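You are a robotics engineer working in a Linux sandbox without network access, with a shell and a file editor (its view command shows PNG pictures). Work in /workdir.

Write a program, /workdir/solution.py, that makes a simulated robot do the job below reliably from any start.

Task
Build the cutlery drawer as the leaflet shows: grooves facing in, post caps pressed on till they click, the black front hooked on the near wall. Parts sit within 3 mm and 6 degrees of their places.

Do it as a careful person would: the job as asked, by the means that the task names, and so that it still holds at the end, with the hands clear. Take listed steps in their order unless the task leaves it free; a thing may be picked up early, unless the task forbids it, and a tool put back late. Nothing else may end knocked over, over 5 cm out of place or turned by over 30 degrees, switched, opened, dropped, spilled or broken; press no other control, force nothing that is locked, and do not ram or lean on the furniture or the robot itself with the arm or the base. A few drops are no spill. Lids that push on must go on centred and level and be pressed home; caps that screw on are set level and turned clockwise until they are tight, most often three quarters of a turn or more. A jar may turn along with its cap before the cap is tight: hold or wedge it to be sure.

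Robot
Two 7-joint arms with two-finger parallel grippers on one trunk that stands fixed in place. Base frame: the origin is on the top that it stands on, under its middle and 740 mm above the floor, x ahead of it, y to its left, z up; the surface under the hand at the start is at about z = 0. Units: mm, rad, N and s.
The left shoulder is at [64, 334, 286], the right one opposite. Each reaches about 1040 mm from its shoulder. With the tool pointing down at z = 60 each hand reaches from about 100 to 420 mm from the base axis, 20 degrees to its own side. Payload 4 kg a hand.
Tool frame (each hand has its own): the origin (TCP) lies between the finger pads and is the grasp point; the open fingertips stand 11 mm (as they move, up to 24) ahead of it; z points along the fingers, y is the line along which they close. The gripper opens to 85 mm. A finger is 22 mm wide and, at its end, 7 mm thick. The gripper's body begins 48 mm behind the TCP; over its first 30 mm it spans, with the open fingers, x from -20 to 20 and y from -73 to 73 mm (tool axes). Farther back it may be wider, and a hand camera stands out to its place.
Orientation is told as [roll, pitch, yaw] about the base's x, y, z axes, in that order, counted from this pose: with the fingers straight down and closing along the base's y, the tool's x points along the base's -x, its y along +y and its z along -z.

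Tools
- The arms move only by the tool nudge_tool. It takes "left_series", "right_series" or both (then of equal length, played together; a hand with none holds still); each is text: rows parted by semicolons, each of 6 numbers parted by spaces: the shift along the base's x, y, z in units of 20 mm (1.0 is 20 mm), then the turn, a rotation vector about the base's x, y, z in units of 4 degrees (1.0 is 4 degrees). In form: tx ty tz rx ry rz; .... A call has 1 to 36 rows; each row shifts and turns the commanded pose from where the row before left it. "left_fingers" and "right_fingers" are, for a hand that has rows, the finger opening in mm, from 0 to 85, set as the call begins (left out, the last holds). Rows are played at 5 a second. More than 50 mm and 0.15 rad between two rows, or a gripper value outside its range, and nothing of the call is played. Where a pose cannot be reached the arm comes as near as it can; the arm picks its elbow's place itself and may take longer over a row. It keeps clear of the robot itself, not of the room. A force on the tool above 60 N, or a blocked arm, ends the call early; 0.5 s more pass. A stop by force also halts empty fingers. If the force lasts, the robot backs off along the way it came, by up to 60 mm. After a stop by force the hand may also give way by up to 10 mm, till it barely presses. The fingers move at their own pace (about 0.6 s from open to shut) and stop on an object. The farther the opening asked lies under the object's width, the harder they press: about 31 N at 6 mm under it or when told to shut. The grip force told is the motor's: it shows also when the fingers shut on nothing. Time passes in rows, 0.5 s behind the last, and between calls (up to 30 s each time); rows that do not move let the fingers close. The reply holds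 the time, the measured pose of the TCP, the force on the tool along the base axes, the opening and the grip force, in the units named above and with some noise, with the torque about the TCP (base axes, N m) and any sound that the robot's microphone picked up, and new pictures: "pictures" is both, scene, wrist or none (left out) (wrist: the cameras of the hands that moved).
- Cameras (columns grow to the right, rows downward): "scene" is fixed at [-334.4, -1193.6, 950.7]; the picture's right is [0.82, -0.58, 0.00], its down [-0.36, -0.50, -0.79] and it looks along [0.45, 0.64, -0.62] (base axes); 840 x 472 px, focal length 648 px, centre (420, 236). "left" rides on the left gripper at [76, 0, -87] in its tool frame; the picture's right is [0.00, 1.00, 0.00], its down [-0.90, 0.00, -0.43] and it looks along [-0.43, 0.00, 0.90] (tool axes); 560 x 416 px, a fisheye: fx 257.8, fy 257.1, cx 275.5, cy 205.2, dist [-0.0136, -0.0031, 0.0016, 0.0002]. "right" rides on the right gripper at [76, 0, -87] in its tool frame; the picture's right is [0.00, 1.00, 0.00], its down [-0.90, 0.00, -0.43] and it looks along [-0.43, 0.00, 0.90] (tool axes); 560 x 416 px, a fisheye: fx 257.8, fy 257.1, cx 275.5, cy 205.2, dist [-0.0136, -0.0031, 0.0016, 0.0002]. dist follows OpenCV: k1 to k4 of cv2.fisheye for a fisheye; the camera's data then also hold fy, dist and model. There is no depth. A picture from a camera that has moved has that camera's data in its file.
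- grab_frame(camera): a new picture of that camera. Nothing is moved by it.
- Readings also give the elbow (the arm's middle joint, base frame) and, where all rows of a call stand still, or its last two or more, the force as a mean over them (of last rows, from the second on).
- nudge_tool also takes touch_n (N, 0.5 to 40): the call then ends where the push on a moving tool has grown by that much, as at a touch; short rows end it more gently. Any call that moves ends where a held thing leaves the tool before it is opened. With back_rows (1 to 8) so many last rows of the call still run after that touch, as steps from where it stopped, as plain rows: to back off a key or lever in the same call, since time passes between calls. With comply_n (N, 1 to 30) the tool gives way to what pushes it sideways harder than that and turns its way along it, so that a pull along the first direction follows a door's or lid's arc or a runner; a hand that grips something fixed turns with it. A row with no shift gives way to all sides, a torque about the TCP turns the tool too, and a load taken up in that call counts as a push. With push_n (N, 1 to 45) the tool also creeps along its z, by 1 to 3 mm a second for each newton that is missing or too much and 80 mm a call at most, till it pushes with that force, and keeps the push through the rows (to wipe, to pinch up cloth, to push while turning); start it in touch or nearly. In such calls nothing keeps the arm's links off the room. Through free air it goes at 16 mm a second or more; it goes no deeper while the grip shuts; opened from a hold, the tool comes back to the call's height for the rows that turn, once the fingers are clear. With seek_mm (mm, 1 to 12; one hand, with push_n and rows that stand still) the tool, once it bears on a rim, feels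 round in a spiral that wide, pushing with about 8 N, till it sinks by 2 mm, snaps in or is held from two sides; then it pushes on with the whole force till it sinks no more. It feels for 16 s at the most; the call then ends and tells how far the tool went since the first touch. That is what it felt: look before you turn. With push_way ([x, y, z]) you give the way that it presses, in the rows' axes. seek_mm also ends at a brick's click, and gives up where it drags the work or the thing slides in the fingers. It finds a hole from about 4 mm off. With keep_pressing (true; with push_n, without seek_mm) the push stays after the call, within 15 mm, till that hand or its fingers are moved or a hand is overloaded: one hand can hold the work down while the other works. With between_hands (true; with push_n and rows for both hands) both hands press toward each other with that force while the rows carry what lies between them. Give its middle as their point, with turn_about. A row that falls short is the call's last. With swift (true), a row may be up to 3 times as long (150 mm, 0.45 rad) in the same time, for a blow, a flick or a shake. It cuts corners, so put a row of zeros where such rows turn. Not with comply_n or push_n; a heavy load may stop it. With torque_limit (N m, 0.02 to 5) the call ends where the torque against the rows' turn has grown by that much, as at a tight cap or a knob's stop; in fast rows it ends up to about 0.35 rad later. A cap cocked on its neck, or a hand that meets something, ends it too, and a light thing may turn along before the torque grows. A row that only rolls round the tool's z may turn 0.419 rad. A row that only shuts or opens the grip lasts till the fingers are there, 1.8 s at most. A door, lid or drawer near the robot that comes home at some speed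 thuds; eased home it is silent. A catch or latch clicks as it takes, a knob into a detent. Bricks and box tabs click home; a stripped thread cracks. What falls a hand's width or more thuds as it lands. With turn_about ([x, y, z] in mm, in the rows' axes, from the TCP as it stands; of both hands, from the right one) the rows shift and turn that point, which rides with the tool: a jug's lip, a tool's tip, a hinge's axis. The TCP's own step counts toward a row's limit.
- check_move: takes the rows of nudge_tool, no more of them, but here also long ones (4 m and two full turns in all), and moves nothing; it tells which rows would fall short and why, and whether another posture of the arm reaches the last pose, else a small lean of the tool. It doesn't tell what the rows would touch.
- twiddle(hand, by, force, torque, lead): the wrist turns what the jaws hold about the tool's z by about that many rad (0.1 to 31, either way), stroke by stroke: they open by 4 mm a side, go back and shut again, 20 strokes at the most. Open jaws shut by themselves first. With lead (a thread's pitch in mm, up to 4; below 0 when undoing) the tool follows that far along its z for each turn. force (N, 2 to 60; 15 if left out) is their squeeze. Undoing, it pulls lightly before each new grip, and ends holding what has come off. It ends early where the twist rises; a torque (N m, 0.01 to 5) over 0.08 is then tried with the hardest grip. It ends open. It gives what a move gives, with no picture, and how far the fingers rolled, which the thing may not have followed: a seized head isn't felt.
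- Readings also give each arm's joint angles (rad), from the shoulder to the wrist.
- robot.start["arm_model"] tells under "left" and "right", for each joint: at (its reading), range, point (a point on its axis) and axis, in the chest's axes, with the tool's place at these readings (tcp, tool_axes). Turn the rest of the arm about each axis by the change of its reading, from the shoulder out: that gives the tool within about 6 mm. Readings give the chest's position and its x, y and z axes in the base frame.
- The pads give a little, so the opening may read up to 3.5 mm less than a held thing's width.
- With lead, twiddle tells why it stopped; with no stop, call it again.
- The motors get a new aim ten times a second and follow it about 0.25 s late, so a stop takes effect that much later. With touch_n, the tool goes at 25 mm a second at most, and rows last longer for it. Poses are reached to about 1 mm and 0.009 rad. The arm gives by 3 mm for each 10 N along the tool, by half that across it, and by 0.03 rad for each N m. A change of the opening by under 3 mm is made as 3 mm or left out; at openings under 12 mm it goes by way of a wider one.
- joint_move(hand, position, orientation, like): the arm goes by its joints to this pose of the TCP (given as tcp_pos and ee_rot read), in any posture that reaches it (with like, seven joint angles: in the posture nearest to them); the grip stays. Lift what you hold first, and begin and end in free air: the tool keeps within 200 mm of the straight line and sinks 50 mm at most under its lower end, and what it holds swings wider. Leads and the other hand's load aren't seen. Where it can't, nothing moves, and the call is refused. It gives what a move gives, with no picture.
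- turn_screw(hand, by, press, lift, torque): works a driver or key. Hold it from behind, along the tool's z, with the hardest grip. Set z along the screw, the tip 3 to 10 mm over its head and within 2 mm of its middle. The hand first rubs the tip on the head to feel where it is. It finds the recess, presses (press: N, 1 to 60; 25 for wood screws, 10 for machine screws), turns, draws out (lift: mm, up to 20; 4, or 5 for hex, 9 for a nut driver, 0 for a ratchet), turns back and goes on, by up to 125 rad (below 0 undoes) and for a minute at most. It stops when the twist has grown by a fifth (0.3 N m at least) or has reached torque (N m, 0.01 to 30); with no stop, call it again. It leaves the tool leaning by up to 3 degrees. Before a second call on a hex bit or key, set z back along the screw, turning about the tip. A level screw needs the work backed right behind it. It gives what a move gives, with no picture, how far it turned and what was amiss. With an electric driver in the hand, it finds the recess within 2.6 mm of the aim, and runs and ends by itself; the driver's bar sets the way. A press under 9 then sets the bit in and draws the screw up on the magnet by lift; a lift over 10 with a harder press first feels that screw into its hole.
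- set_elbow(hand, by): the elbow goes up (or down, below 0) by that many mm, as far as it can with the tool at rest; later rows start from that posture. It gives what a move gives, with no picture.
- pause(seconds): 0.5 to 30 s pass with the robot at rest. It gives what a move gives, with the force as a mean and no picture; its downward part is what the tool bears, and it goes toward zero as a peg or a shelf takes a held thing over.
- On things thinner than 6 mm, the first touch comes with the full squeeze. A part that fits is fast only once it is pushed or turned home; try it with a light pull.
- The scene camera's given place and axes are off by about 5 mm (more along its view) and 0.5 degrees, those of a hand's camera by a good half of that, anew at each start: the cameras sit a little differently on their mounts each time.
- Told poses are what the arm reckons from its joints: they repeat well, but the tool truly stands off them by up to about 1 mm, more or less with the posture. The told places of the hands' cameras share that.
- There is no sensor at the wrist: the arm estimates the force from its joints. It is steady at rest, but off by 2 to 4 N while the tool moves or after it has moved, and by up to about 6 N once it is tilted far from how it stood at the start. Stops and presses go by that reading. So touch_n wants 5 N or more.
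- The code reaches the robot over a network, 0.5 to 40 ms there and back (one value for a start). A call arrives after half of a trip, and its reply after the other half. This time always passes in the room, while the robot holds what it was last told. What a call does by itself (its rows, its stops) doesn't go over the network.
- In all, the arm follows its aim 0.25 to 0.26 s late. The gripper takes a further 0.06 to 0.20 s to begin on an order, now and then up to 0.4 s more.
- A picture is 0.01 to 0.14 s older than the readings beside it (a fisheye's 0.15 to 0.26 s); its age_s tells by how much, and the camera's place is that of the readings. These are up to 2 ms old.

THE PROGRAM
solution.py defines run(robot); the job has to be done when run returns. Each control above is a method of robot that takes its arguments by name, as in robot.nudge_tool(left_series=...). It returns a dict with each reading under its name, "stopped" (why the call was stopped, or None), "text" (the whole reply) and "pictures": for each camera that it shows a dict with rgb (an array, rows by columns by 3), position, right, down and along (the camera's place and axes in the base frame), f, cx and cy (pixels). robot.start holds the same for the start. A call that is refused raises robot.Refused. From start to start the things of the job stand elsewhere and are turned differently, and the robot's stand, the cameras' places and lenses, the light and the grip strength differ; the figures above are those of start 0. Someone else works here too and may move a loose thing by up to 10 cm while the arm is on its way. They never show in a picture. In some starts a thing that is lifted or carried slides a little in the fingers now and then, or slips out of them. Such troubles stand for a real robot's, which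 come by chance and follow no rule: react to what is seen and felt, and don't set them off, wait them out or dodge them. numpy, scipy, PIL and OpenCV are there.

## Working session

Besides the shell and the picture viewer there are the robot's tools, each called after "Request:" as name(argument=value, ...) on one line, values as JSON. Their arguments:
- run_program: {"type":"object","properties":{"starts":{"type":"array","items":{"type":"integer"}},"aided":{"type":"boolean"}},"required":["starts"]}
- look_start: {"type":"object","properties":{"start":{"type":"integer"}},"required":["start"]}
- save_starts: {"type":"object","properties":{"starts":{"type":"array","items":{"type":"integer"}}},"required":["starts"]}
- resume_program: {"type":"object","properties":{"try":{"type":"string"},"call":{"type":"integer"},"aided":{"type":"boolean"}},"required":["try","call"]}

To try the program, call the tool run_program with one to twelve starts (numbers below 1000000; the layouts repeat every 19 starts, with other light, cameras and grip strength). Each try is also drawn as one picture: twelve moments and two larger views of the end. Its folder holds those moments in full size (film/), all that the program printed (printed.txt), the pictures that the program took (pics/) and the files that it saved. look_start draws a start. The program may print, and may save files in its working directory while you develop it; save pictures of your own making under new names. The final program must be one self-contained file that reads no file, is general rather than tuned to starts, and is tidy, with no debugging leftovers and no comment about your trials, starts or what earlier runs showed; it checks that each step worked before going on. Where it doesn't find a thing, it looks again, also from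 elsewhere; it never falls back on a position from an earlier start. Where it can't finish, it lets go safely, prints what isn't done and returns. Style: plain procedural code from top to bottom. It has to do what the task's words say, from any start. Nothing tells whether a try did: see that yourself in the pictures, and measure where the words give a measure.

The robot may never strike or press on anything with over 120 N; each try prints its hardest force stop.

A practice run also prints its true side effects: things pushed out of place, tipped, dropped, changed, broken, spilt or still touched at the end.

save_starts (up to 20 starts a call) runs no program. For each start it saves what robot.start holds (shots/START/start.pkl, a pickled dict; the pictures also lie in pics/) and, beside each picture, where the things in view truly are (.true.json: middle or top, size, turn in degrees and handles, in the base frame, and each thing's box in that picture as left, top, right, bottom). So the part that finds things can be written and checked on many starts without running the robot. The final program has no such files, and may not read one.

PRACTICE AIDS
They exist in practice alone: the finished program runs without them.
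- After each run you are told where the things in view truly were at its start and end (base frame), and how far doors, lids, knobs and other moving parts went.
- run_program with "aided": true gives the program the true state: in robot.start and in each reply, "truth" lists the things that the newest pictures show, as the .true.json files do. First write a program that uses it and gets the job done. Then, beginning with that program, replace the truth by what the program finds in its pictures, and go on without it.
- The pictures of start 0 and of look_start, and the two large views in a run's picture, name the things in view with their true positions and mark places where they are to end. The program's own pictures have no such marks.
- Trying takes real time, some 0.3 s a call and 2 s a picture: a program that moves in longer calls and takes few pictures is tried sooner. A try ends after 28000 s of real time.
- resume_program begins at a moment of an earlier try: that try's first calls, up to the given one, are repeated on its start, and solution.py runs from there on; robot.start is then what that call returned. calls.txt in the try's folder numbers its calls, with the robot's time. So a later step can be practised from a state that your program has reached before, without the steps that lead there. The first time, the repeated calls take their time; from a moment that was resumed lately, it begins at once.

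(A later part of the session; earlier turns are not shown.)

```bash
cd /workdir && cat src/50_steps.py
```

```text
# ---------------------------------------------------------------- getting to know the bench

def viewpoint(hand, point, height, yaws):
    """The easiest pose that has the hand's camera over the point, or as near to that as the arm can."""
    points, outward = hand_points(85), unit(point[:2] - cell.shoulder[hand][:2])
    for shift in (0, 30, -30, 60, -60, 100, -100, 150, -150, 200, -200):
        tools = [pose(*(point[:2] + shift * outward), height, rz=yaw) @ pose(-25) @ DOWN for yaw in yaws]
        costs = [easy(hand, tool, points) + 0.1 * abs(wrap(heading(tool) - heading(cell.aim[hand]))) for tool in tools]
        if np.isfinite(min(costs)):
            return tools[int(np.argmin(costs))]
    raise Trouble("the %s hand cannot look there" % hand)


def nearest_hand(point):
    return min(HANDS, key=lambda hand: np.linalg.norm(point[:2] - cell.shoulder[hand][:2]))


def look_over(hand, point, height, yaws=np.arange(8) * np.pi / 4):
    travel(hand, viewpoint(hand, point, height, yaws), fingers=85)
    return look(hand)


def find_drawer():
    """Finds the drawer's bottom from high up and returns the views taken."""
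    views = []
    for x, y in ((365, 250), (365, 480), (520, 200)):
        for hand in HANDS[::-1]:
            cell.parked = dict.fromkeys(HANDS, True)
            views.append(look_over(hand, np.array([x, y * np.sign(cell.shoulder[hand][1])]), 400, [0]))
        cell.parked = dict.fromkeys(HANDS, False)
        score, drawer = max((spot_drawer(view) for view in views[-2:]), key=lambda find: find[0])
        if score > 0.55:
            cell.drawer = drawer
            return views
    raise Trouble("the drawer's bottom was not found")


def calibrate(hand, views):
    """Finds how the hand's camera truly sits, and its white, from views of the drawer's bottom."""
    def arrange(values):
        for view in views:
            view.camera = view.told @ pose(*values[:6])
        return [(view, BOTTOM, cell.drawer @ pose(*values[6:9], rz=values[9]), ()) for view in near]

    near = [view for view in views if np.linalg.norm(view.tool[:2, 3] - cell.drawer[:2, 3]) < 600]
    values, _, found = settle(arrange, np.zeros(10), (3, 3, 4, 0.007, 0.007, 0.007, 8, 8, 1, 0.05), (8, 5, 3, 2, 1.5))
    if found.mean() < 0.5:
        raise Trouble("the %s camera does not make out the drawer's bottom" % hand)
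    cell.mount[hand], cell.drawer = pose(*values[:6]), arrange(values)[0][2]
    plate = apply(cell.drawer, box_points([(-70, 70, -110, 110, FLOOR, FLOOR)], 10))
    cell.white[hand] = np.median([np.median(sample(view.rgb, project(view, plate[visible(view, plate)])), 0)
                                  for view in near if visible(view, plate).sum() > 100], 0)


def bench_spots(hand, shift=(0, 0, 0)):
    """The places round the drawer, on this hand's side, where parts are looked for."""
    spots = [(0, -440, 0), (-110, -290, 0), (-180, -80, 0), (-180, 90, 0), (-90, 325, 0), (50, 325, 0)]
    return [point for point in apply(cell.drawer, np.add(spots, shift)) if nearest_hand(point) == hand]


def survey():
    """Looks over the drawer and round it with both hands, and takes stock of the loose parts."""
    views = find_drawer()
    for hand in HANDS[::-1]:
        spots, middle = bench_spots(hand), cell.drawer[:3, 3]
        views += [look_over(hand, point, 240, [0]) for point in spots if point[1] < middle[1]]
        for yaw, height in ((np.pi / 2, 215), (0, 130), (-np.pi / 2, 215)):
            views.append(look_over(hand, middle, height, [heading(cell.drawer) + yaw]))
        views += [look_over(hand, point, 240, [0]) for point in spots if point[1] >= middle[1]]
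        calibrate(hand, [view for view in views if view.hand == hand])
    cell.leaflets = leaflet_edge(views)
    take_stock(views, cell.drawer @ pose(-100, -40), (620, 1300))


def search_near(centre):
    """Looks round a place from two sides, and takes stock there anew."""
    views = [look_over(nearest_hand(centre), centre + shift, 230) for shift in ((0, 45, 0), (0, -45, 0))]
    cell.loose = [part for part in cell.loose if np.linalg.norm(part.at[:2, 3] - centre[:2]) > 110]
    take_stock(views, pose(*centre[:2]), (560, 560))


def search_bench(attempt):
    """Looks over the whole bench again, from other places at each attempt."""
    shift = apply(pose(rz=2.1 * attempt), (0, 70, 0))
    views = [look_over(hand, point, 290) for hand in HANDS[::-1] for point in bench_spots(hand, shift)]
    cell.loose = []
    take_stock(views, cell.drawer @ pose(-100, -40), (760, 1500))


# ---------------------------------------------------------------- choosing a grip

def handling(depth, spare, offsets, tilt, turns, rims):
    return SimpleNamespace(depth=depth, spare=spare, offsets=offsets, tilt=tilt, turns=turns, rims=rims)


# For each form: how far down the fingertips take it and how much wider they open; where along it they may
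# take it (towards the camera, best first) and at what tilt the camera has its ends or grooves in view;
# in how many turns it fits its seat; and the heights of its foot at which it has something to enter.
HANDLING = {
    LONG_WALL: handling(26, 18, (0, 12, -12), 0, 1, (RIM,)),
    SHORT_WALL: handling(24, 18, (-6, -14, 8), 0, 1, (RIM,)),
    LONG_DIVIDER: handling(24, 20, (0, 12, -12), 0, 2, (RIM,)),
    CROSS_DIVIDER: handling(22, 20, (17, -17), 9, 2, (RIM,)),
    BIN: handling(12, 16, (0, 15, -15), 0, 2, (RIM, 54)),
    CAP: handling(12, 16, (0,), 0, 12, ()),
    FRONT: handling(12, 20, (0, 15, -15, 30, -30), 0, 1, (21,))}
TILTS = (0, 5, -5, 9, -9, 16, -16, 24, -24, 32, -32, 40, -40, 47, -47)


def grips(form):
    """Tool poses in the part's frame, each with a cost and the width that is gripped."""
    way = HANDLING[form]
    places = [(1.2 * np.sqrt(rank), pose(offset), form.size[1]) for rank, offset in enumerate(way.offsets)]
    if form is BIN:  # or by one of its walls
        places += [(4, pose(*side * np.array(wall[:2]), rz=wall[2]), 2.2)
                   for wall in ((38.4, 0, np.pi / 2), (0, 26.4, 0)) for side in (-1, 1)]
    turns = np.arange(0, 360, 15 if form is CAP else 180) * DEG
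    for (cost, place, width), turn, tilt in itertools.product(places, turns, TILTS):
        height = form.size[2] - way.depth + 11 * abs(np.sin(tilt * DEG))
        tips = pose(rz=turn) @ place @ pose(z=height, ry=tilt * DEG)
        yield cost + abs(tilt - way.tilt) / 8, tips @ DOWN @ pose(z=-finger_lead(width)), width


def lookout(part, grip):
    """The pose over a grip from which the camera has the part in view; of a board, the top face alone."""
    form, above = part.form, raised(grip, 65 + part.form.size[0] / 6)
    eye, limit = apply(above, CAMERA)[0], form.size[0] / 2 - 14
    return part.at @ pose((np.clip(eye, -limit, limit) - eye) * (form in BOARDS)) @ above


def bumps(tool, points, things):
    """Whether the points of a hand that comes straight down to this pose meet one of the things."""
    points = apply(tool, points)
    points = points[points[:, 2] < 95]
    return any(inside(form.boxes if form is not CAP else np.array([[-12, 12, -12, 12, 0, 15]]),
                      apply(np.linalg.inv(at), points), 1.5).any()
               for form, at in things if np.linalg.norm(at[:2, 3] - tool[:2, 3]) < 330)


def plan_grip(part, seat):
    """The hand, the grip and the turn of the seat that are easiest both at the part and at the seat, or None."""
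    form, way, plans = part.form, HANDLING[part.form], []
    seats = [seat @ pose(rz=2 * np.pi * k / way.turns) for k in range(way.turns)]
    hull = hand_points(form.size[1] + way.spare)[::7]
    for hand, (cost, grip, width) in itertools.product(HANDS, grips(form)):
        cost += easy(hand, part.at @ grip, hull) + 0.3 * cell.parked[hand]
        cost += 0.1 * abs(wrap(heading(part.at @ grip) - heading(cell.aim[hand])))
        for turned in seats if np.isfinite(cost) else ():
            tool = cell.drawer @ turned @ grip
            twist = abs(posture(hand, tool)[3] - posture(hand, part.at @ grip)[3])
            plans.append(SimpleNamespace(cost=cost + easy(hand, tool, hull) + 0.08 * twist,
                                         part=part, hand=hand, grip=grip, width=width, seat=turned))
    for plan in sorted(plans, key=lambda plan: plan.cost):
        points, take, put = hand_points(plan.width + way.spare), part.at @ plan.grip, cell.drawer @ plan.seat @ plan.grip
        stops = [(tool, scenery(part)) for tool in (take, raised(take, 25), raised(take, 70), lookout(part, plan.grip))]
        stops += [(raised(put, up), assembly(cell.drawer)) for up in (0, 25, 85)]
        if np.isfinite(plan.cost) and all(np.isfinite(easy(plan.hand, tool, points)) and not bumps(tool, points, things)
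                                          for tool, things in stops):
            return plan
    return None


def next_plan(form):
    """Shares the parts of this form out among their free seats, and returns the plan for the first."""
    plans = [[plan_grip(part, seat) for part in in_stock(form)] for seat in free_seats(form)]
    pairs = linear_sum_assignment(np.array([[plan.cost if plan else 1e3 for plan in row] for row in plans]))
    chosen = [plans[seat][part] for seat, part in zip(*pairs) if plans[seat][part]]
    if not chosen:
        raise Lost("no %s was found that a hand can take to its place" % form.name)
    return chosen[0]


# ---------------------------------------------------------------- picking up and putting back

def approach(form):
    """Goes to a part of this form and measures it from close by. Returns the plan for it."""
    plan = next_plan(form)
    for _ in range(6):
        part, hand, above = plan.part, plan.hand, lookout(plan.part, plan.grip)
        travel(hand, above, fingers=max(45, plan.width + HANDLING[form].spare))
        if not find_near(part, look(hand)):
            search_near(part.at[:3, 3])
            plan = next_plan(form)
            continue
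        trace("pre", form.name, hand, np.round(unpose(part.at), 2), np.round(unpose(between(DOWN, plan.grip)), 2), plan.width)
        plan = plan_grip(part, plan.seat) or next_plan(form)
        change = unpose(between(above, lookout(plan.part, plan.grip)))
        if plan.hand == hand and np.linalg.norm(change[:3]) < 15 and np.linalg.norm(change[3:]) < 0.2:
            return plan
    raise Lost("the %s is not clearly seen" % form.name)


def pick_up(load):
    """Takes the part as planned and lifts it. The plan becomes the load, and tells how the part is held."""
    hand, way, tool = load.hand, HANDLING[load.part.form], load.part.at @ load.grip
    ready = [raised(tool, 60), raised(tool, way.depth + 4)]
    play(hand, steps(cell.aim[hand], ready[0], 25), load.width + way.spare)
    stopped = glide(hand, ready[1], 25)
    anchor(hand)
    if stopped or glide(hand, tool, 5, touch_n=7):
        raise Trouble("the fingers met something on their way to the %s" % load.part.form.name)
    play(hand, [tool] * 3, max(0, load.width - 8))
    miss = unpose(between(tool, measured(hand))) * (1, 0, 1, 0, 1, 0)  # the jaws centre it sideways
    load.form, load.held = load.part.form, np.linalg.inv(load.grip @ pose(*miss))
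    load.drawer, load.origin, cell.load = cell.drawer, measured(hand), load
    cell.loose.remove(load.part)
    carry(load, steps(tool, raised(tool, 20), 7) + steps(raised(tool, 20), raised(tool, 100), 27))


def holds(load):
    return abs(opening(load.hand) - load.width) < min(3.6, 0.6 * load.width)


def carry(load, poses, **options):
    """Moves the hand that has a load, and checks that it still has it."""
    stopped = play(load.hand, poses, **options)
    if not holds(load):
        raise Trouble("the %s is not in the fingers" % load.form.name)
    return stopped


def transport(load, tool):
    travel(load.hand, tool, apply(load.held, box_points(load.form.boxes, 30)))
    if not holds(load):
        raise Trouble("the %s is not in the fingers" % load.form.name)


def let_go(load):
    hand, tool = load.hand, measured(load.hand)
    play(hand, [tool] * 3, load.width + HANDLING[load.form].spare)
    cell.load = None
    glide(hand, raised(tool, 40), 14)
    anchor(hand)


def put_back(load):
    """Stands the load where it was taken from, which sets it upright again."""
    tool = cell.aim[load.hand]
    carry(load, steps(tool, at_height(tool, max(tool[2, 3], load.origin[2, 3] + 125)), 10))
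    transport(load, raised(load.origin, 125))
    carry(load, steps(cell.aim[load.hand], raised(load.origin, 50), 25))
    carry(load, steps(cell.aim[load.hand], raised(load.origin, -14), 4), touch_n=10)
    let_go(load)
    cell.loose.append(load.part)


def tool_for(load, local):
    """The tool's pose that gives the load this pose in the drawer's frame."""
    return load.drawer @ local @ np.linalg.inv(load.held)


def bring(load, local, length=5.0, **options):
    return carry(load, steps(cell.aim[load.hand], tool_for(load, local), length), **options)


def foot(load):
    """The height of the load's foot."""
    return between(load.drawer, measured(load.hand) @ load.held)[2, 3]


# ---------------------------------------------------------------- measuring over the drawer

def sight_drawer(view, others):
    """The drawer's pose as this view sees it, and where the built boards stand within their play."""
    def placed(values):
        drawer, shifts = cell.drawer @ pose(*values[:6]), values[6:].reshape(-1, 2)
        return [(BOTTOM, drawer)] + [(form, drawer @ seat @ pose(*shift)) for (form, seat), shift in zip(cell.built, shifts)]

    def arrange(values):
        things = placed(values)
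        return [(view, form, at, [other for other in things + others if other[1] is not at])
                for form, at in things if form in BOARDS + [BOTTOM]]

    spread = [2, 2, 1.5, 0.002, 0.002, 0.008] + [play * (form in BOARDS) for form, _ in cell.built for play in (0.8, 0.4)]
    values, _, found = settle(arrange, np.zeros(len(spread)), spread, (8, 5, 3, 2, 1.5))
    trace("drawer", np.round(values[:3], 1), np.round(values[3:6] / DEG, 2), len(found), round(found.mean(), 2), np.round(values[6:14], 1))
    if found.mean() < 0.4:
        raise Trouble("the drawer is not clearly seen")
    return placed(values)


def first_step(view, at, edges):
    """How far along a board's x from the points of one of its cross edges its top face first ends."""
    points, outward = edges[:, 0], (edges[0, 2] + edges[0, 3]) * (1, 1, 0)
    scale = np.linalg.norm(np.diff(project(view, apply(at, [points[0], points[0] + outward])), axis=0))
    shifts = np.arange(-120, 121) / 4 / scale
    colours = sample(view.rgb, project(view, apply(at, points[:, None] + shifts[:, None] * outward)))
    contrast = colour_steps(colours.mean(0)[None])[1][0]
    capped = np.minimum(contrast, 2.5)
    peaks = (contrast[12:-1] >= contrast[11:-2]) & (contrast[12:-1] > contrast[13:])
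    merit = peaks * (capped[12:-1] - np.maximum.accumulate(capped)[:-13])
    best = 12 + merit.argmax()
    best += contrast[best:best + 14].argmax() if contrast[best:best + 14].max() > 3 * contrast[best] else 0
    return shifts[best] * outward[0]


def cross_edges(load):
    """The edges across a held board's top: the one under the camera and the one behind the fingers."""
    edges = load.form.edges
    edges = edges[(edges[:, 0, 2] == load.form.size[2]) & (edges[:, 1, 1] != 0)]
    eye, grip = apply(np.linalg.inv(load.held), [CAMERA, (0, 0, 0)])[:, 0]
    x, faces_eye = edges[:, 0, 0], (edges[:, 2, 0] + edges[:, 3, 0]) * (eye - edges[:, 0, 0]) > 0
    behind = (grip - x) * np.sign(eye - grip)
    costs = np.abs(x - eye) + 20 * faces_eye, np.where(faces_eye | (behind < 40), np.inf, behind)
    return [edges[x == x[cost.argmin()]] for cost in costs]


def fit_in_hand(load, view, edges, spread):
    """How far the load lies from where it is reckoned, in the tool's axes, going by these of its edges."""
    form = replace(load.form, edges=edges)
    values, _, found = settle(lambda v: [(view, form, view.tool @ pose(*v) @ load.held, ())],
                              np.zeros(6), spread, (6, 4, 3, 2) if load.form in BOARDS else (14, 8, 4, 2))
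    trace("held", np.round(values[:3], 2), np.round(values[3:] / DEG, 2), len(found), round(found.mean(), 2))
    return values


def sight_load(load, view):
    """Measures where the load sits in the fingers, taking it to be level and at its height."""
    form, edges = load.form, load.form.edges
    if form in BOARDS:
        sides = (edges[:, 0, 2] == form.size[2]) & (edges[:, 1, 0] != 0) & (np.abs(edges[:, 0, 1]) == form.size[1] / 2)
        load.held = pose(*fit_in_hand(load, view, edges[sides], (0, 1, 0, 0, 0, 0.008))) @ load.held
        shift = first_step(view, view.tool @ load.held, cross_edges(load)[0])
        trace("shift", shift * np.sign(load.held[0, 0]))
        load.held = load.held @ pose(shift)
    else:
        load.held = pose(*fit_in_hand(load, view, edges, (2, 1, 0, 0, 0, 0.008))) @ load.held


def sag(load, view):
    """How much lower than reckoned the load's ends lie; of a board, the end behind the fingers."""
    at = view.tool @ load.held
    if load.form not in BOARDS:
        truly = pose(*fit_in_hand(load, view, load.form.edges, (1, 0.5, 4, 0.002, 0.06, 0.004))) @ load.held
        ends = np.outer((-0.5, 0.5), load.form.size * (1, 0, 0))
        return (apply(at, ends) - apply(view.tool @ truly, ends))[:, 2]
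    edges = cross_edges(load)[1]
    ray = apply(np.linalg.inv(at), view.camera[:3, 3]) - edges[0, 0]
    shift = first_step(view, at, edges)
    return np.array([shift * ray[2] / (ray[0] - shift)])


# ---------------------------------------------------------------- fitting a part

def line_up(load, things):
    """The load's seat; for a divider, moved so that its ends are over the grooves as the walls now stand."""
    if load.form.colour != "brown":
        return load.seat
    walls = [(seat, between(load.drawer, at)) for (form, seat), (_, at) in zip(cell.built, things[1:]) if form.cuts]
    ends = []
    for end in apply(load.seat, np.outer((-0.5, 0.5), load.form.size * (1, 0, 0))):
        seat, at = min(walls, key=lambda wall: abs(apply(np.linalg.inv(wall[0]), end)[1]))
        ends.append(apply(at @ np.linalg.inv(seat), end))
    along = ends[1] - ends[0]
    return pose(*np.mean(ends, 0), rz=np.arctan2(along[1], along[0]))


def wiggle(load, start, drop, size):
    """Lets the load feel its way down by so much, swaying along, across and about the vertical."""
    poses = []
    for k in range(1, 31):
        fade, down = size * min(1, (30 - k) / 6), np.interp(k, (0, 24, 30), (0, 0.6 * drop, drop))
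        sway = fade * np.array([1.7 * np.sin(1.05 * k), 0.9 * np.sin(1.7 * k), 0.6 * np.sin(0.65 * k)])
        poses.append(tool_for(load, raised(start, -down) @ pose(*sway[:2], rz=sway[2] / max(80, load.form.size[0] / 2))))
    carry(load, poses)


def hover(load):
    """The pose over the seat from which the load is measured; the front keeps clear of the posts."""
    return at_height(load.seat, 95 if load.form in BOARDS else 102) @ pose(0, -3.5 * (load.form is FRONT))


def enter(load, size):
    """Gets the load's foot past the rims of its seat, and checks that neither end was caught there."""
    form, held = load.form, load.held
    for aside in (0, 16, -16):  # against another background, if it seems to have slid
        if aside:
            bring(load, raised(hover(load), 10) @ pose(0, aside), 12)
        view, load.held = look(load.hand), held
        sight_load(load, view)
        before = sag(load, view)
        trace("sag", np.round(before, 1))
        if np.abs(before).max() < 3 * size:
            break
    else:
        raise Trouble("the %s has slid in the fingers" % form.name)
    things = sight_drawer(view, [(form, view.tool @ load.held)])
    load.drawer = things[0][1]
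    if aside:
        bring(load, hover(load), 12)
    for rim in HANDLING[form].rims:
        entry = at_height(line_up(load, things), rim + 1.5)
        if bring(load, raised(entry, 3) @ pose(0, -3.5 * (form is FRONT)), touch_n=12):
            raise Trouble("the %s met something above its place" % form.name)
        anchor(load.hand)
        bring(load, entry)
        wiggle(load, entry, 10.5, size)
        swing = sag(load, look(load.hand)) - before
        trace("entered", rim, foot(load) - rim, "swing", np.round(swing, 1))
        if foot(load) + 0.85 * np.abs(swing).max() > rim - 4.5:
            raise Trouble("the %s does not go into its place" % form.name)


def push_home(load):
    """Lowers the load till it rests, and feels on where that is above its seat."""
    for size in (0.8, 1.2, 1.5):
        stopped = foot(load) > load.seat[2, 3] + 6 and bring(load, raised(load.seat, 4), touch_n=12)
        if not stopped:
            bring(load, raised(load.seat, -3), 2, touch_n=10)
        trace("seated", foot(load) - load.seat[2, 3])
        if foot(load) < load.seat[2, 3] + 3:
            return
        wiggle(load, at_height(load.seat, foot(load)), 6, size)
    raise Trouble("the %s does not go all the way down" % load.form.name)


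def press_on(load):
    """Finds the peg with the cap and presses the cap on till it clicks."""
    view = look(load.hand)
    load.drawer = sight_drawer(view, [(CAP, view.tool @ load.held)])[0][1]
    bring(load, at_height(load.seat, 85), touch_n=10)
    anchor(load.hand)
    bring(load, at_height(load.seat, 80.5), 2, touch_n=7)
    for force in (32, 42):
        play(load.hand, [cell.aim[load.hand]] * 5, push_n=force, seek_mm=5, push_way=[0, 0, -1])
        cell.aim[load.hand] = measured(load.hand)
        trace("pressed", foot(load) - RIM, np.round(between(load.drawer @ load.seat, measured(load.hand) @ load.held)[:2, 3], 1))
        if "snap" in cell.reading["text"] or "click" in cell.reading["text"]:
            return
    raise Trouble("the post cap did not click")


def seated(hand, form, seat):
    """Looks at a fitted part from the side of it. Returns whether it is in its seat."""
    across = seat[:3, 1] * (-np.sign(seat[:3, 3] @ seat[:3, 1]) or 1.0)
    view = look_over(hand, apply(cell.drawer, seat[:3, 3] + 70 * across), 200, heading(cell.aim[hand]) + np.arange(8) * np.pi / 4)
    things = sight_drawer(view, [(form, cell.drawer @ seat)])
    values, _, found = settle(lambda v: [(view, form, things[0][1] @ seat @ pose(*v), things)],
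                              np.zeros(6), (1, 0.7, 3, 0.003, 0.02, 0.005), (6, 4, 3, 2, 1.5))
    trace("built", np.round(values[:3], 1), np.round(values[3:] / DEG, 2), len(found), round(found.mean(), 2))
    return found.mean() > 0.3


def recover():
    """After a step that did not work out: puts back what is held, or looks for what was lost."""
    load = cell.load
    if load and holds(load):
        put_back(load)
    elif load:
        lost_at = (measured(load.hand) @ load.held)[:3, 3]
        let_go(load)
        trace("LOST", np.round(lost_at))
        search_near(lost_at * (1, 1, 0))
    for hand in HANDS:
        if measured(hand)[2, 3] < 130:
            glide(hand, at_height(measured(hand), 130), 12)
            anchor(hand)


def fit_part(form):
    """Fits one part of this form, trying again where a step fails."""
    for attempt in range(7):
        try:
            recover()
            load = approach(form)
            pick_up(load)
            transport(load, tool_for(load, hover(load)))
            if form is CAP:
                press_on(load)
            else:
                enter(load, 1 + 0.15 * min(attempt, 4))
                push_home(load)
            let_go(load)
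            if not seated(load.hand, form, load.seat):
                raise Trouble("the %s is not seen in its place" % form.name)
            cell.built.append((form, load.seat))
            return
        except Trouble as trouble:
            trace("TROUBLE", trouble)
            reason = trouble
            if isinstance(trouble, Lost):
                search_bench(attempt)
    raise reason


def run(robot):
    wake(robot)
    try:
        survey()
        for form in SEATS:
            while free_seats(form):
                fit_part(form)
    except Trouble as trouble:
        print("Not done:", trouble)
        print("Not built in:", ", ".join(form.name for form in SEATS for _ in free_seats(form)))
    for step in [recover] + [lambda hand=hand: park(hand) for hand in HANDS]:
        try:
            step()
        except Trouble as trouble:
            print("Not done:", trouble)
```

```bash
cd /workdir && cat dev/rec.py dev/fake.py dev/ds.py dev/ed.py dev/sm.sh dev/lg.sh dev/vw.py mk.sh; ls; ls runs 2>/dev/null | tail -20
```

```text
# ======== development harness (not part of the final program) ========
import pickle as _pk, time as _tm, os as _os, re as _re, sys as _sys
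_make_view = make_view
_N = [0]
def _load():
    l = getattr(cell, 'load', None)
    return l and {**vars(l), 'form': FORMS.index(l.form), 'part': l.part.at}
def _state():
    return dict(mount=dict(cell.mount), drawer=cell.drawer, white=dict(getattr(cell, 'white', {})), aim=dict(cell.aim), parked=dict(cell.parked),
                built=[(FORMS.index(f), l) for f, l in getattr(cell, 'built', [])], loose=[(FORMS.index(p.form), p.at) for p in getattr(cell, 'loose', [])],
                leaflets=cell.leaflets, shoulder=cell.shoulder, twist_sign=cell.twist_sign, load=_load())
_TN = {'long wall': 'long drawer wall', 'short wall': 'short drawer wall', 'long divider': 'long divider', 'cross divider': 'cross divider', 'bin': 'drawer bin', 'post cap': 'post cap', 'front': 'hook-on drawer front'}
def make_view(hand, picture, tool, width):
    _N[0] += 1
    ok, png = cv2.imencode('.png', np.asarray(picture['rgb']))
    f = _sys._getframe(2)
    truth = cell.reading.get('truth')
    _pk.dump(dict(hand=hand, picture={**{k: v for k, v in picture.items() if k != 'rgb'}, 'png': png}, tool=tool, width=width,
                  mount=cell.mount[hand], drawer=cell.drawer, tag=f.f_code.co_name, t=cell.reading['time_s'], state=_state(), truth=truth), open('v%03d.pkl' % _N[0], 'wb'))
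    note_ = ''
    l = getattr(cell, 'load', None)
    if truth and l:
        c = apply(tool @ l.held, (0, 0, l.form.size[2] / 2))
        near = [t for t in truth if t.get('name') == _TN[l.form.name] and 'centre' in t]
        if near:
            t = min(near, key=lambda t: np.linalg.norm(np.array(t['centre']) - c))
            note_ = 'true-est %s tilt %s foot %s' % (np.round((np.array(t['centre']) - c) @ (tool @ l.held)[:3, :3], 1), t.get('tilt'), t.get('foot_top_z'))
    log('  view', _N[0], f.f_code.co_name, note_)
    v = _make_view(hand, picture, tool, width); v.n = _N[0]
    return v
_LOG = open('log.txt', 'w')
def log(*a): print(*a, file=_LOG); _LOG.flush()
def trace(*a): log('#', *[round(float(x), 2) if isinstance(x, (float, np.floating)) else x for x in a])
np.set_printoptions(suppress=True, linewidth=200)
_play = play
def play(hand, poses, fingers=None, **options):
    want = poses[-1]
    r = _play(hand, poses, fingers, **options)
    m = measured(hand); R = cell.reading
    extra = [l for l in R['text'].split('\n') if l.strip() and not l.startswith(('left', 'right', 'time', 'chest', 'truth'))]
    log('  %5.1f' % R['time_s'], hand[0], len(poses), 'to', np.round(want[:3, 3], 1), 'err', np.round(m[:3, 3] - want[:3, 3], 1), np.round(unpose(m @ np.linalg.inv(want))[3:] / DEG, 1),
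        'F', R[hand + '_ft_force'], 'M', R[hand + '_moment'], 'w', R[hand + '_width'], 'E', int(np.linalg.norm(np.array(R[hand + '_elbow']) - posture(hand, m)[0])), options or '', [e.split('; the commanded')[0][:200] for e in extra[:6]] or '')
    return r
_fit_part = fit_part
def fit_part(form):
    log('=====', len(cell.built), form.name, cell.reading['time_s'], 'cpu', round(_tm.process_time()))
    _pk.dump(_state(), open('s%02d.pkl' % len(cell.built), 'wb'))
    return _fit_part(form)
# kinematic stub: checks planning and routes on all layouts
exec(open('/workdir/dev/ds.py').read())
import json
def trace(*a):
    if a[0]=='TROUBLE': OUT.append('!!%s'%a[1])
def layout(k):
    th={}
    for f in glob.glob(f'/workdir/shots/{k}/pics/*.true.json'):
        for t in json.load(open(f))['things']: th[t['name'],tuple(t['centre'])]=t
    for run in RUNS:
        if run.endswith('start%d'%k):
            for t in truth(run)['things']:
                if not any(n==t['name'] and np.linalg.norm(np.subtract(c,t['centre']))<110*(n in('long drawer wall',))*0+5 for n,c in th) and t['name'] in('post cap','drawer bin'): th[t['name'],tuple(t['centre'])]=t
    D=(340,-280) if k in (0,2,3,7,8,15,18) else (340,220) if k==5 else (390,170)
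    things=[(FORM[t['name']],true_pose(t)) for t in th.values() if t['name'] in FORM and t['name'] in('post cap','drawer bin')]
    P=pose(*D)
    things+=[(LONG_WALL,P@pose(x,325,4,rz=np.pi/2)) for x in(-50,5)]+[(LONG_DIVIDER,P@pose(60,325,4,rz=np.pi/2)),(FRONT,P@pose(-131.5,325,4,rz=-np.pi/2))]
    things+=[(SHORT_WALL,P@pose(-80,y,4)) for y in(-200,-244)]+[(CROSS_DIVIDER,P@pose(-80,y,4)) for y in(-288,-332,-376)]
    return P,things
class Fake:
    Refused=RuntimeError
    def __init__(s,k):
        s.start=pickle.load(open(f'/workdir/shots/{k}/start.pkl','rb')); s.r={a:b for a,b in s.start.items() if a!='pictures'}; s.rows=0
    def nudge_tool(s,**o):
        for h in HANDS:
            if h+'_series' not in o: continue
            T=measured(h); j=s.r[h+'_joint angles'][6]*cell.twist_sign[h]; tw=posture(h,T)[3]
            j=tw+2*np.pi*np.round((j-tw)/2/np.pi)
            for row in o[h+'_series'].split(';'):
                v=np.array(row.split(),float); s.rows+=1
                assert np.linalg.norm(v[:3])*20<=50 and np.linalg.norm(v[3:])*4*DEG<=0.15,row
                T[:3,3]+=v[:3]*20; T[:3,:3]=pose(0,0,0,*(v[3:]*4*DEG))[:3,:3]@T[:3,:3]
                t2=posture(h,T)[3]; j+=wrap(t2-tw); tw=t2
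                if abs(j)>3.03: OUT.append('!!twist%.2f'%j)
            s.r[h+'_tcp_pos']=T[:3,3]; s.r[h+'_ee_rot']=Rotation.from_matrix(T[:3,:3]@np.diag([-1,1,-1])).as_euler('xyz')
            s.r[h+'_joint angles']=[0]*6+[j*cell.twist_sign[h]]; s.rows+=2.5
            if h+'_fingers' in o:
                w=o[h+'_fingers']; s.r[h+'_width']=max(w,PLAN[0].width) if PLAN else w
        return {**s.r,'stopped':None,'text':'snap','pictures':{}}
PLAN=[]; OUT=[]
_pick=pick_up
def pick_up(load):
    PLAN[:]=[load]; g=load.grip
    OUT.append('%s%s%d'%(load.hand[0],'p' if load.width<3 else '',round(np.arccos(-g[2,2])/DEG))); _pick(load)
def look(hand): return SimpleNamespace(hand=hand,tool=measured(hand))
def find_near(part,view): return True
def sight_load(load,view): pass
def sag(load,view): return np.zeros(1)
def sight_drawer(view,others): return assembly(cell.drawer)
def seated(hand,form,seat):
    across = seat[:3, 1] * (-np.sign(seat[:3, 3] @ seat[:3, 1]) or 1.0)
    look_over(hand, apply(cell.drawer, seat[:3, 3] + 70 * across), 200, heading(cell.aim[hand]) + np.arange(8) * np.pi / 4); return True
def spot_drawer(view): return 1,WORLD[0]
def calibrate(hand,views): pass
def leaflet_edge(views): return LEAF
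def take_stock(views,origin,extent): cell.loose=[Part(f,a) for f,a in WORLD[1]] if not cell.built else cell.loose
LEAF=([0],[125])
def simulate(k,world=None):
    global WORLD
    WORLD=list(world or layout(k)); OUT.clear(); PLAN.clear()
    things=WORLD[1]
    for f,n,xy in((CAP,4,[(-170,-60),(-170,0),(-170,60),(-170,110)]),(BIN,2,[(50,-300),(50,-400)])):
        for p in xy[sum(g is f for g,_ in things):]: things.append((f,WORLD[0]@pose(*p))); OUT.append('+')
    r=Fake(k); t0=time.time(); run(r); print(k,' '.join(OUT),'| t %d cpu %d'%(r.rows/5,time.time()-t0),flush=True)
if __name__=='__main__':
    for k in map(int,sys.argv[1:]): simulate(k)
# offline dataset access
import sys,pickle,glob,os,time
sys.path.insert(0,'/workdir/dev')
for f in sorted(glob.glob('/workdir/src/[1-9]*.py')): exec(compile(open(f).read(),f,'exec'))
from vw import save,up,grid,gam
cell.mount={h:np.eye(4) for h in HANDS}; cell.drawer=None
def loadv(f,mount=None):
    d=pickle.load(open(f,'rb')); p=dict(d['picture']); p['rgb']=cv2.imdecode(p['png'],cv2.IMREAD_COLOR)
    if mount=='saved': cell.mount[d['hand']]=d['mount']
    v=make_view(d['hand'],p,d['tool'],d['width']); v.tag=d['tag']; v.u8=p['rgb']; v.file=f; v.d=d; v.n=int(f[-7:-4]); return v
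def views(run,mount=None): return [loadv(f,mount) for f in sorted(glob.glob(f'/workdir/runs/{run}/v[0-9]*.pkl'))]
def truth(run): return pickle.load(open(f'/workdir/runs/{run}/truth.pkl','rb'))
RUNS=['007_start0','007_start5']+['009_start%d'%k for k in (1,2,4,7,12,15,16,17)]
FORM={'long drawer wall':LONG_WALL,'short drawer wall':SHORT_WALL,'long divider':LONG_DIVIDER,'cross divider':CROSS_DIVIDER,'drawer bin':BIN,'post cap':CAP,'hook-on drawer front':FRONT}
def true_pose(t):
    f=FORM[t['name']]; c=t['centre']; z=t['foot_top_z'][0]; y=t['yaw']*DEG
    if f is BIN: return pose(c[0],c[1],z,rz=y+np.pi/2)
    if f is FRONT: return pose(c[0],c[1],z,rz=y)@pose(0,3.5)
    if f in (LONG_WALL,SHORT_WALL): return pose(c[0],c[1],z,rz=y+np.pi)
    return pose(c[0],c[1],z,rz=y)
def true_things(run):
    T=truth(run); out=[]
    for t in T['things']:
        if t['name'] in FORM:
            p=true_pose(t)
            if not any(f is FORM[t['name']] and np.linalg.norm(q[:3,3]-p[:3,3])<5 for f,q in out): out.append((FORM[t['name']],p))
    return T['D'],out
def calviews(run):
    M=pickle.load(open('/workdir/dev/mounts.pkl','rb'))
    for h in HANDS: cell.mount[h]=M[run,h]
    return views(run)
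def draw(v,things,s=2,crop=None,g=0.7,others=None):
    im=gam(up(v.u8,s),g).copy()
    for f,at in things:
        e=edges_in_view(v,f,at,[o for o in (things if others is None else others) if o[1] is not at])
        for u in project(v,apply(at,e[:,0])): cv2.circle(im,(int(round((u[0]+.5)*s-.5)),int(round((u[1]+.5)*s-.5))),0 if s<3 else 1,(255,0,255),-1)
    if crop: im=im[crop[1]*s:crop[3]*s,crop[0]*s:crop[2]*s]
    return im
def setwhite(V,D):
    cell.white={}
    for h in HANDS:
        v=[v for v in V if v.hand==h and v.tag=='cal'][0]
        P=apply(D,box_points([(-70,70,-110,110,12.2,12.3)],10)); ok=visible(v,P)
        cell.white[h]=np.median(sample(v.rgb,project(v,P[ok])),0)
WANT=[LONG_WALL]*2+[SHORT_WALL]*2+[LONG_DIVIDER]+[CROSS_DIVIDER]*3+[BIN]*2+[CAP]*4+[FRONT]
np.set_printoptions(suppress=True, linewidth=200)
def trace(*a): print('#',*[round(float(x), 2) if isinstance(x, (float, np.floating)) else x for x in a])
def restore(s):
    for k,v in s.items(): setattr(cell,k,v)
    cell.built=[(FORMS[i],l) for i,l in s['built']]; cell.loose=[Part(FORMS[i],a) for i,a in s['loose']]
    cell.load=s.get('load') and SimpleNamespace(**{**s['load'],'form':FORMS[s['load']['form']]})
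def getv(run,n):
    v=loadv(f'/workdir/runs/{run}/v%03d.pkl'%n,'saved'); restore(v.d['state']); return v
def surveyviews(run):
    restore(pickle.load(open(f'/workdir/runs/{run}/s00.pkl','rb')))
    return [v for v in (loadv(f) for f in sorted(glob.glob(f'/workdir/runs/{run}/v[0-9]*.pkl'))[:19]) if v.tag=='look_over' and not v.d['state']['loose']]
def allviews(runs,pred):
    for run in runs:
        for f in sorted(glob.glob(f'/workdir/runs/{run}/v[0-9]*.pkl')):
            d=pickle.load(open(f,'rb'))
            if pred(d): yield run,getv(run,int(f[-7:-4]))
def loadform(d): return (d['state'].get('load') or {}).get('form')
TN={v:k for k,v in FORM.items()}
def true_of(v,form,at):
    c=apply(at,(0,0,form.size[2]/2)); T=[t for t in v.d['truth'] if t['name']==TN[form]]
    return min(T,key=lambda t:np.linalg.norm(t['centre']-c)) if T else None
def rep(f,old,new,cnt=1):
    p='/workdir/src/'+f if not f.startswith('/') else p0(f); s=open(p).read()
    assert s.count(old)>=1,('not found',f,old[:60])
    assert cnt==0 or s.count(old)==cnt,('ambiguous',f,old[:60],s.count(old))
    open(p,'w').write(s.replace(old,new))
def p0(f): return f
def between_rep(f,a,b,new):
    p='/workdir/src/'+f; s=open(p).read(); i=s.index(a); j=s.index(b,i+1) if b else len(s)
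    open(p,'w').write(s[:i]+new+s[j:])
S,V,F,A,T='10_shapes.py','20_vision.py','30_search.py','40_arms.py','50_steps.py'
#!/bin/bash
# compact summary: one line per part
for r in "$@"; do echo "--- $r"; python - "$r" <<'PY'
import sys,re
out=''
for l in open('/workdir/runs/%s/log.txt'%sys.argv[1]):
    l=re.sub(r'\s+',' ',l.strip()).replace('[ ','[').replace(' ]',']')
    if l.startswith('====='): out+='\n'+' '.join(l.split()[1:-2])+':'
    elif l.startswith('# shift'): out+=' sh'+l[8:]
    elif l.startswith('# sag'): out+=' sag'+l[6:]
    elif l.startswith('# entered'): out+=' sw'+l.split('swing ')[1]
    elif l.startswith('# seated'): out+=' z'+l[9:]
    elif l.startswith('# pressed'): out+=' p'+l[10:]
    elif l.startswith('# built'):
        m=re.findall(r'-?\d+\.?\d*',l); out+=' B(%s %s %s|%s|%s)'%(m[0],m[1],m[2],m[4],m[7])
    elif l.startswith('# TROUBLE') or l.startswith('# LOST') or l.startswith('# !'): out+=' <<'+l[2:].replace('TROUBLE ','')+'>>'
print(out)
PY
done
#!/bin/bash
# usage: lg.sh run [from-regex]
sed -n "/${2:-=====}/,\$p" /workdir/runs/$1/log.txt | cut -c1-${3:-230}
import sys,pickle,cv2,numpy as np,glob,os
def load(f): return pickle.load(open(f,'rb'))
def rays(pic,uv):
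    uv=np.asarray(uv,float)
    x=(uv[...,0]-pic['cx'])/pic['f']; y=(uv[...,1]-pic['cy'])/pic.get('fy',pic['f'])
    if 'dist' in pic:
        k=pic['dist']; td=np.hypot(x,y); t=td.copy()
        for _ in range(8): t=td/(1+k[0]*t**2+k[1]*t**4+k[2]*t**6+k[3]*t**8)
        s=np.sin(t)/np.maximum(td,1e-9); d=np.stack([x*s,y*s,np.cos(t)],-1)
    else: d=np.stack([x,y,np.ones_like(x)],-1)
    return d@np.array([pic['right'],pic['down'],pic['along']])
def proj(pic,P):
    c=(np.asarray(P,float)-pic['position'])@np.array([pic['right'],pic['down'],pic['along']]).T
    if 'dist' in pic:
        k=pic['dist']; r=np.hypot(c[...,0],c[...,1]); t=np.arctan2(r,c[...,2])
        s=t*(1+k[0]*t**2+k[1]*t**4+k[2]*t**6+k[3]*t**8)/np.maximum(r,1e-9)
        return np.stack([c[...,0]*s*pic['f']+pic['cx'],c[...,1]*s*pic['fy']+pic['cy']],-1)
    return np.stack([c[...,0]/c[...,2]*pic['f']+pic['cx'],c[...,1]/c[...,2]*pic['f']+pic['cy']],-1)
def plane(pic,o,eu,ev,w,h,res):
    u,v=np.meshgrid(np.arange(int(w/res))*res,np.arange(int(h/res))*res)
    P=np.array(o,float)+u[...,None]*np.array(eu,float)+v[...,None]*np.array(ev,float)
    m=proj(pic,P).astype(np.float32)
    return cv2.remap(np.ascontiguousarray(pic['rgb']),m[...,0],m[...,1],cv2.INTER_CUBIC)
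def save(name,im): cv2.imwrite('/workdir/pics/'+name+'.png',np.ascontiguousarray(im[...,::-1]))
def up(im,s): return cv2.resize(im,None,fx=s,fy=s,interpolation=cv2.INTER_CUBIC)
def grid(ims,n):
    h=max(i.shape[0] for i in ims); w=max(i.shape[1] for i in ims)
    G=np.zeros((h*((len(ims)+n-1)//n),w*n,3),np.uint8)
    for k,i in enumerate(ims): G[(k//n)*h:(k//n)*h+i.shape[0],(k%n)*w:(k%n)*w+i.shape[1]]=i
    return G
def gam(im,g=0.6): return (255*(im/255.)**g).astype(np.uint8)
def top(pic,cx,cy,z,wx,wy,res,tick=10,g=0.75):
    """rows = +x, columns = +y"""
    im=gam(plane(pic,[cx-wx/2,cy-wy/2,z],[0,1,0],[1,0,0],wy,wx,res),g).copy()
    if tick:
        for k in range(-40,41):
            a=int(round((wy/2+k*tick)/res)); b=int(round((wx/2+k*tick)/res))
            c=(255,0,0) if k==0 else (255,255,0)
            cv2.line(im,(a,0),(a,8 if k%5 else 16),c,1); cv2.line(im,(0,b),(8 if k%5 else 16,b),c,1)
            for j in range(-40,41):
                cv2.circle(im,(a,int(round((wx/2+j*tick)/res))),1,(255,0,0) if j==0 and k==0 else (0,255,255),-1)
    return im
def side(pic,c,eu,w,h,res,tick=5,g=0.6):
    eu=np.array(eu,float); o=np.array(c,float)-eu*w/2+np.array([0,0,h/2])
    im=gam(plane(pic,o,eu,[0,0,-1],w,h,res),g).copy()
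    for k in range(-40,41):
        for j in range(-40,41):
            cv2.circle(im,(int(round((w/2+k*tick)/res)),int(round((h/2+j*tick)/res))),1,(255,0,0) if j==0 or k==0 else (0,255,255),-1)
    return im
#!/bin/bash
cd /workdir; cat src/[1-9]*.py dev/rec.py "$@" > solution.py; python -m pyflakes solution.py 2>/dev/null || python -m py_compile solution.py
__pycache__
dev
log.txt
mk.sh
pics
runs
shots
solution.py
src
src_012
start0
tab.py
009_start12
009_start15
009_start16
009_start17
009_start2
009_start4
009_start7
010_start0
010_start1
010_start16
011_start0
011_start1
011_start16
012_start0
012_start1
013_start0
013_start1
013_start15
013_start5
014_start15
```

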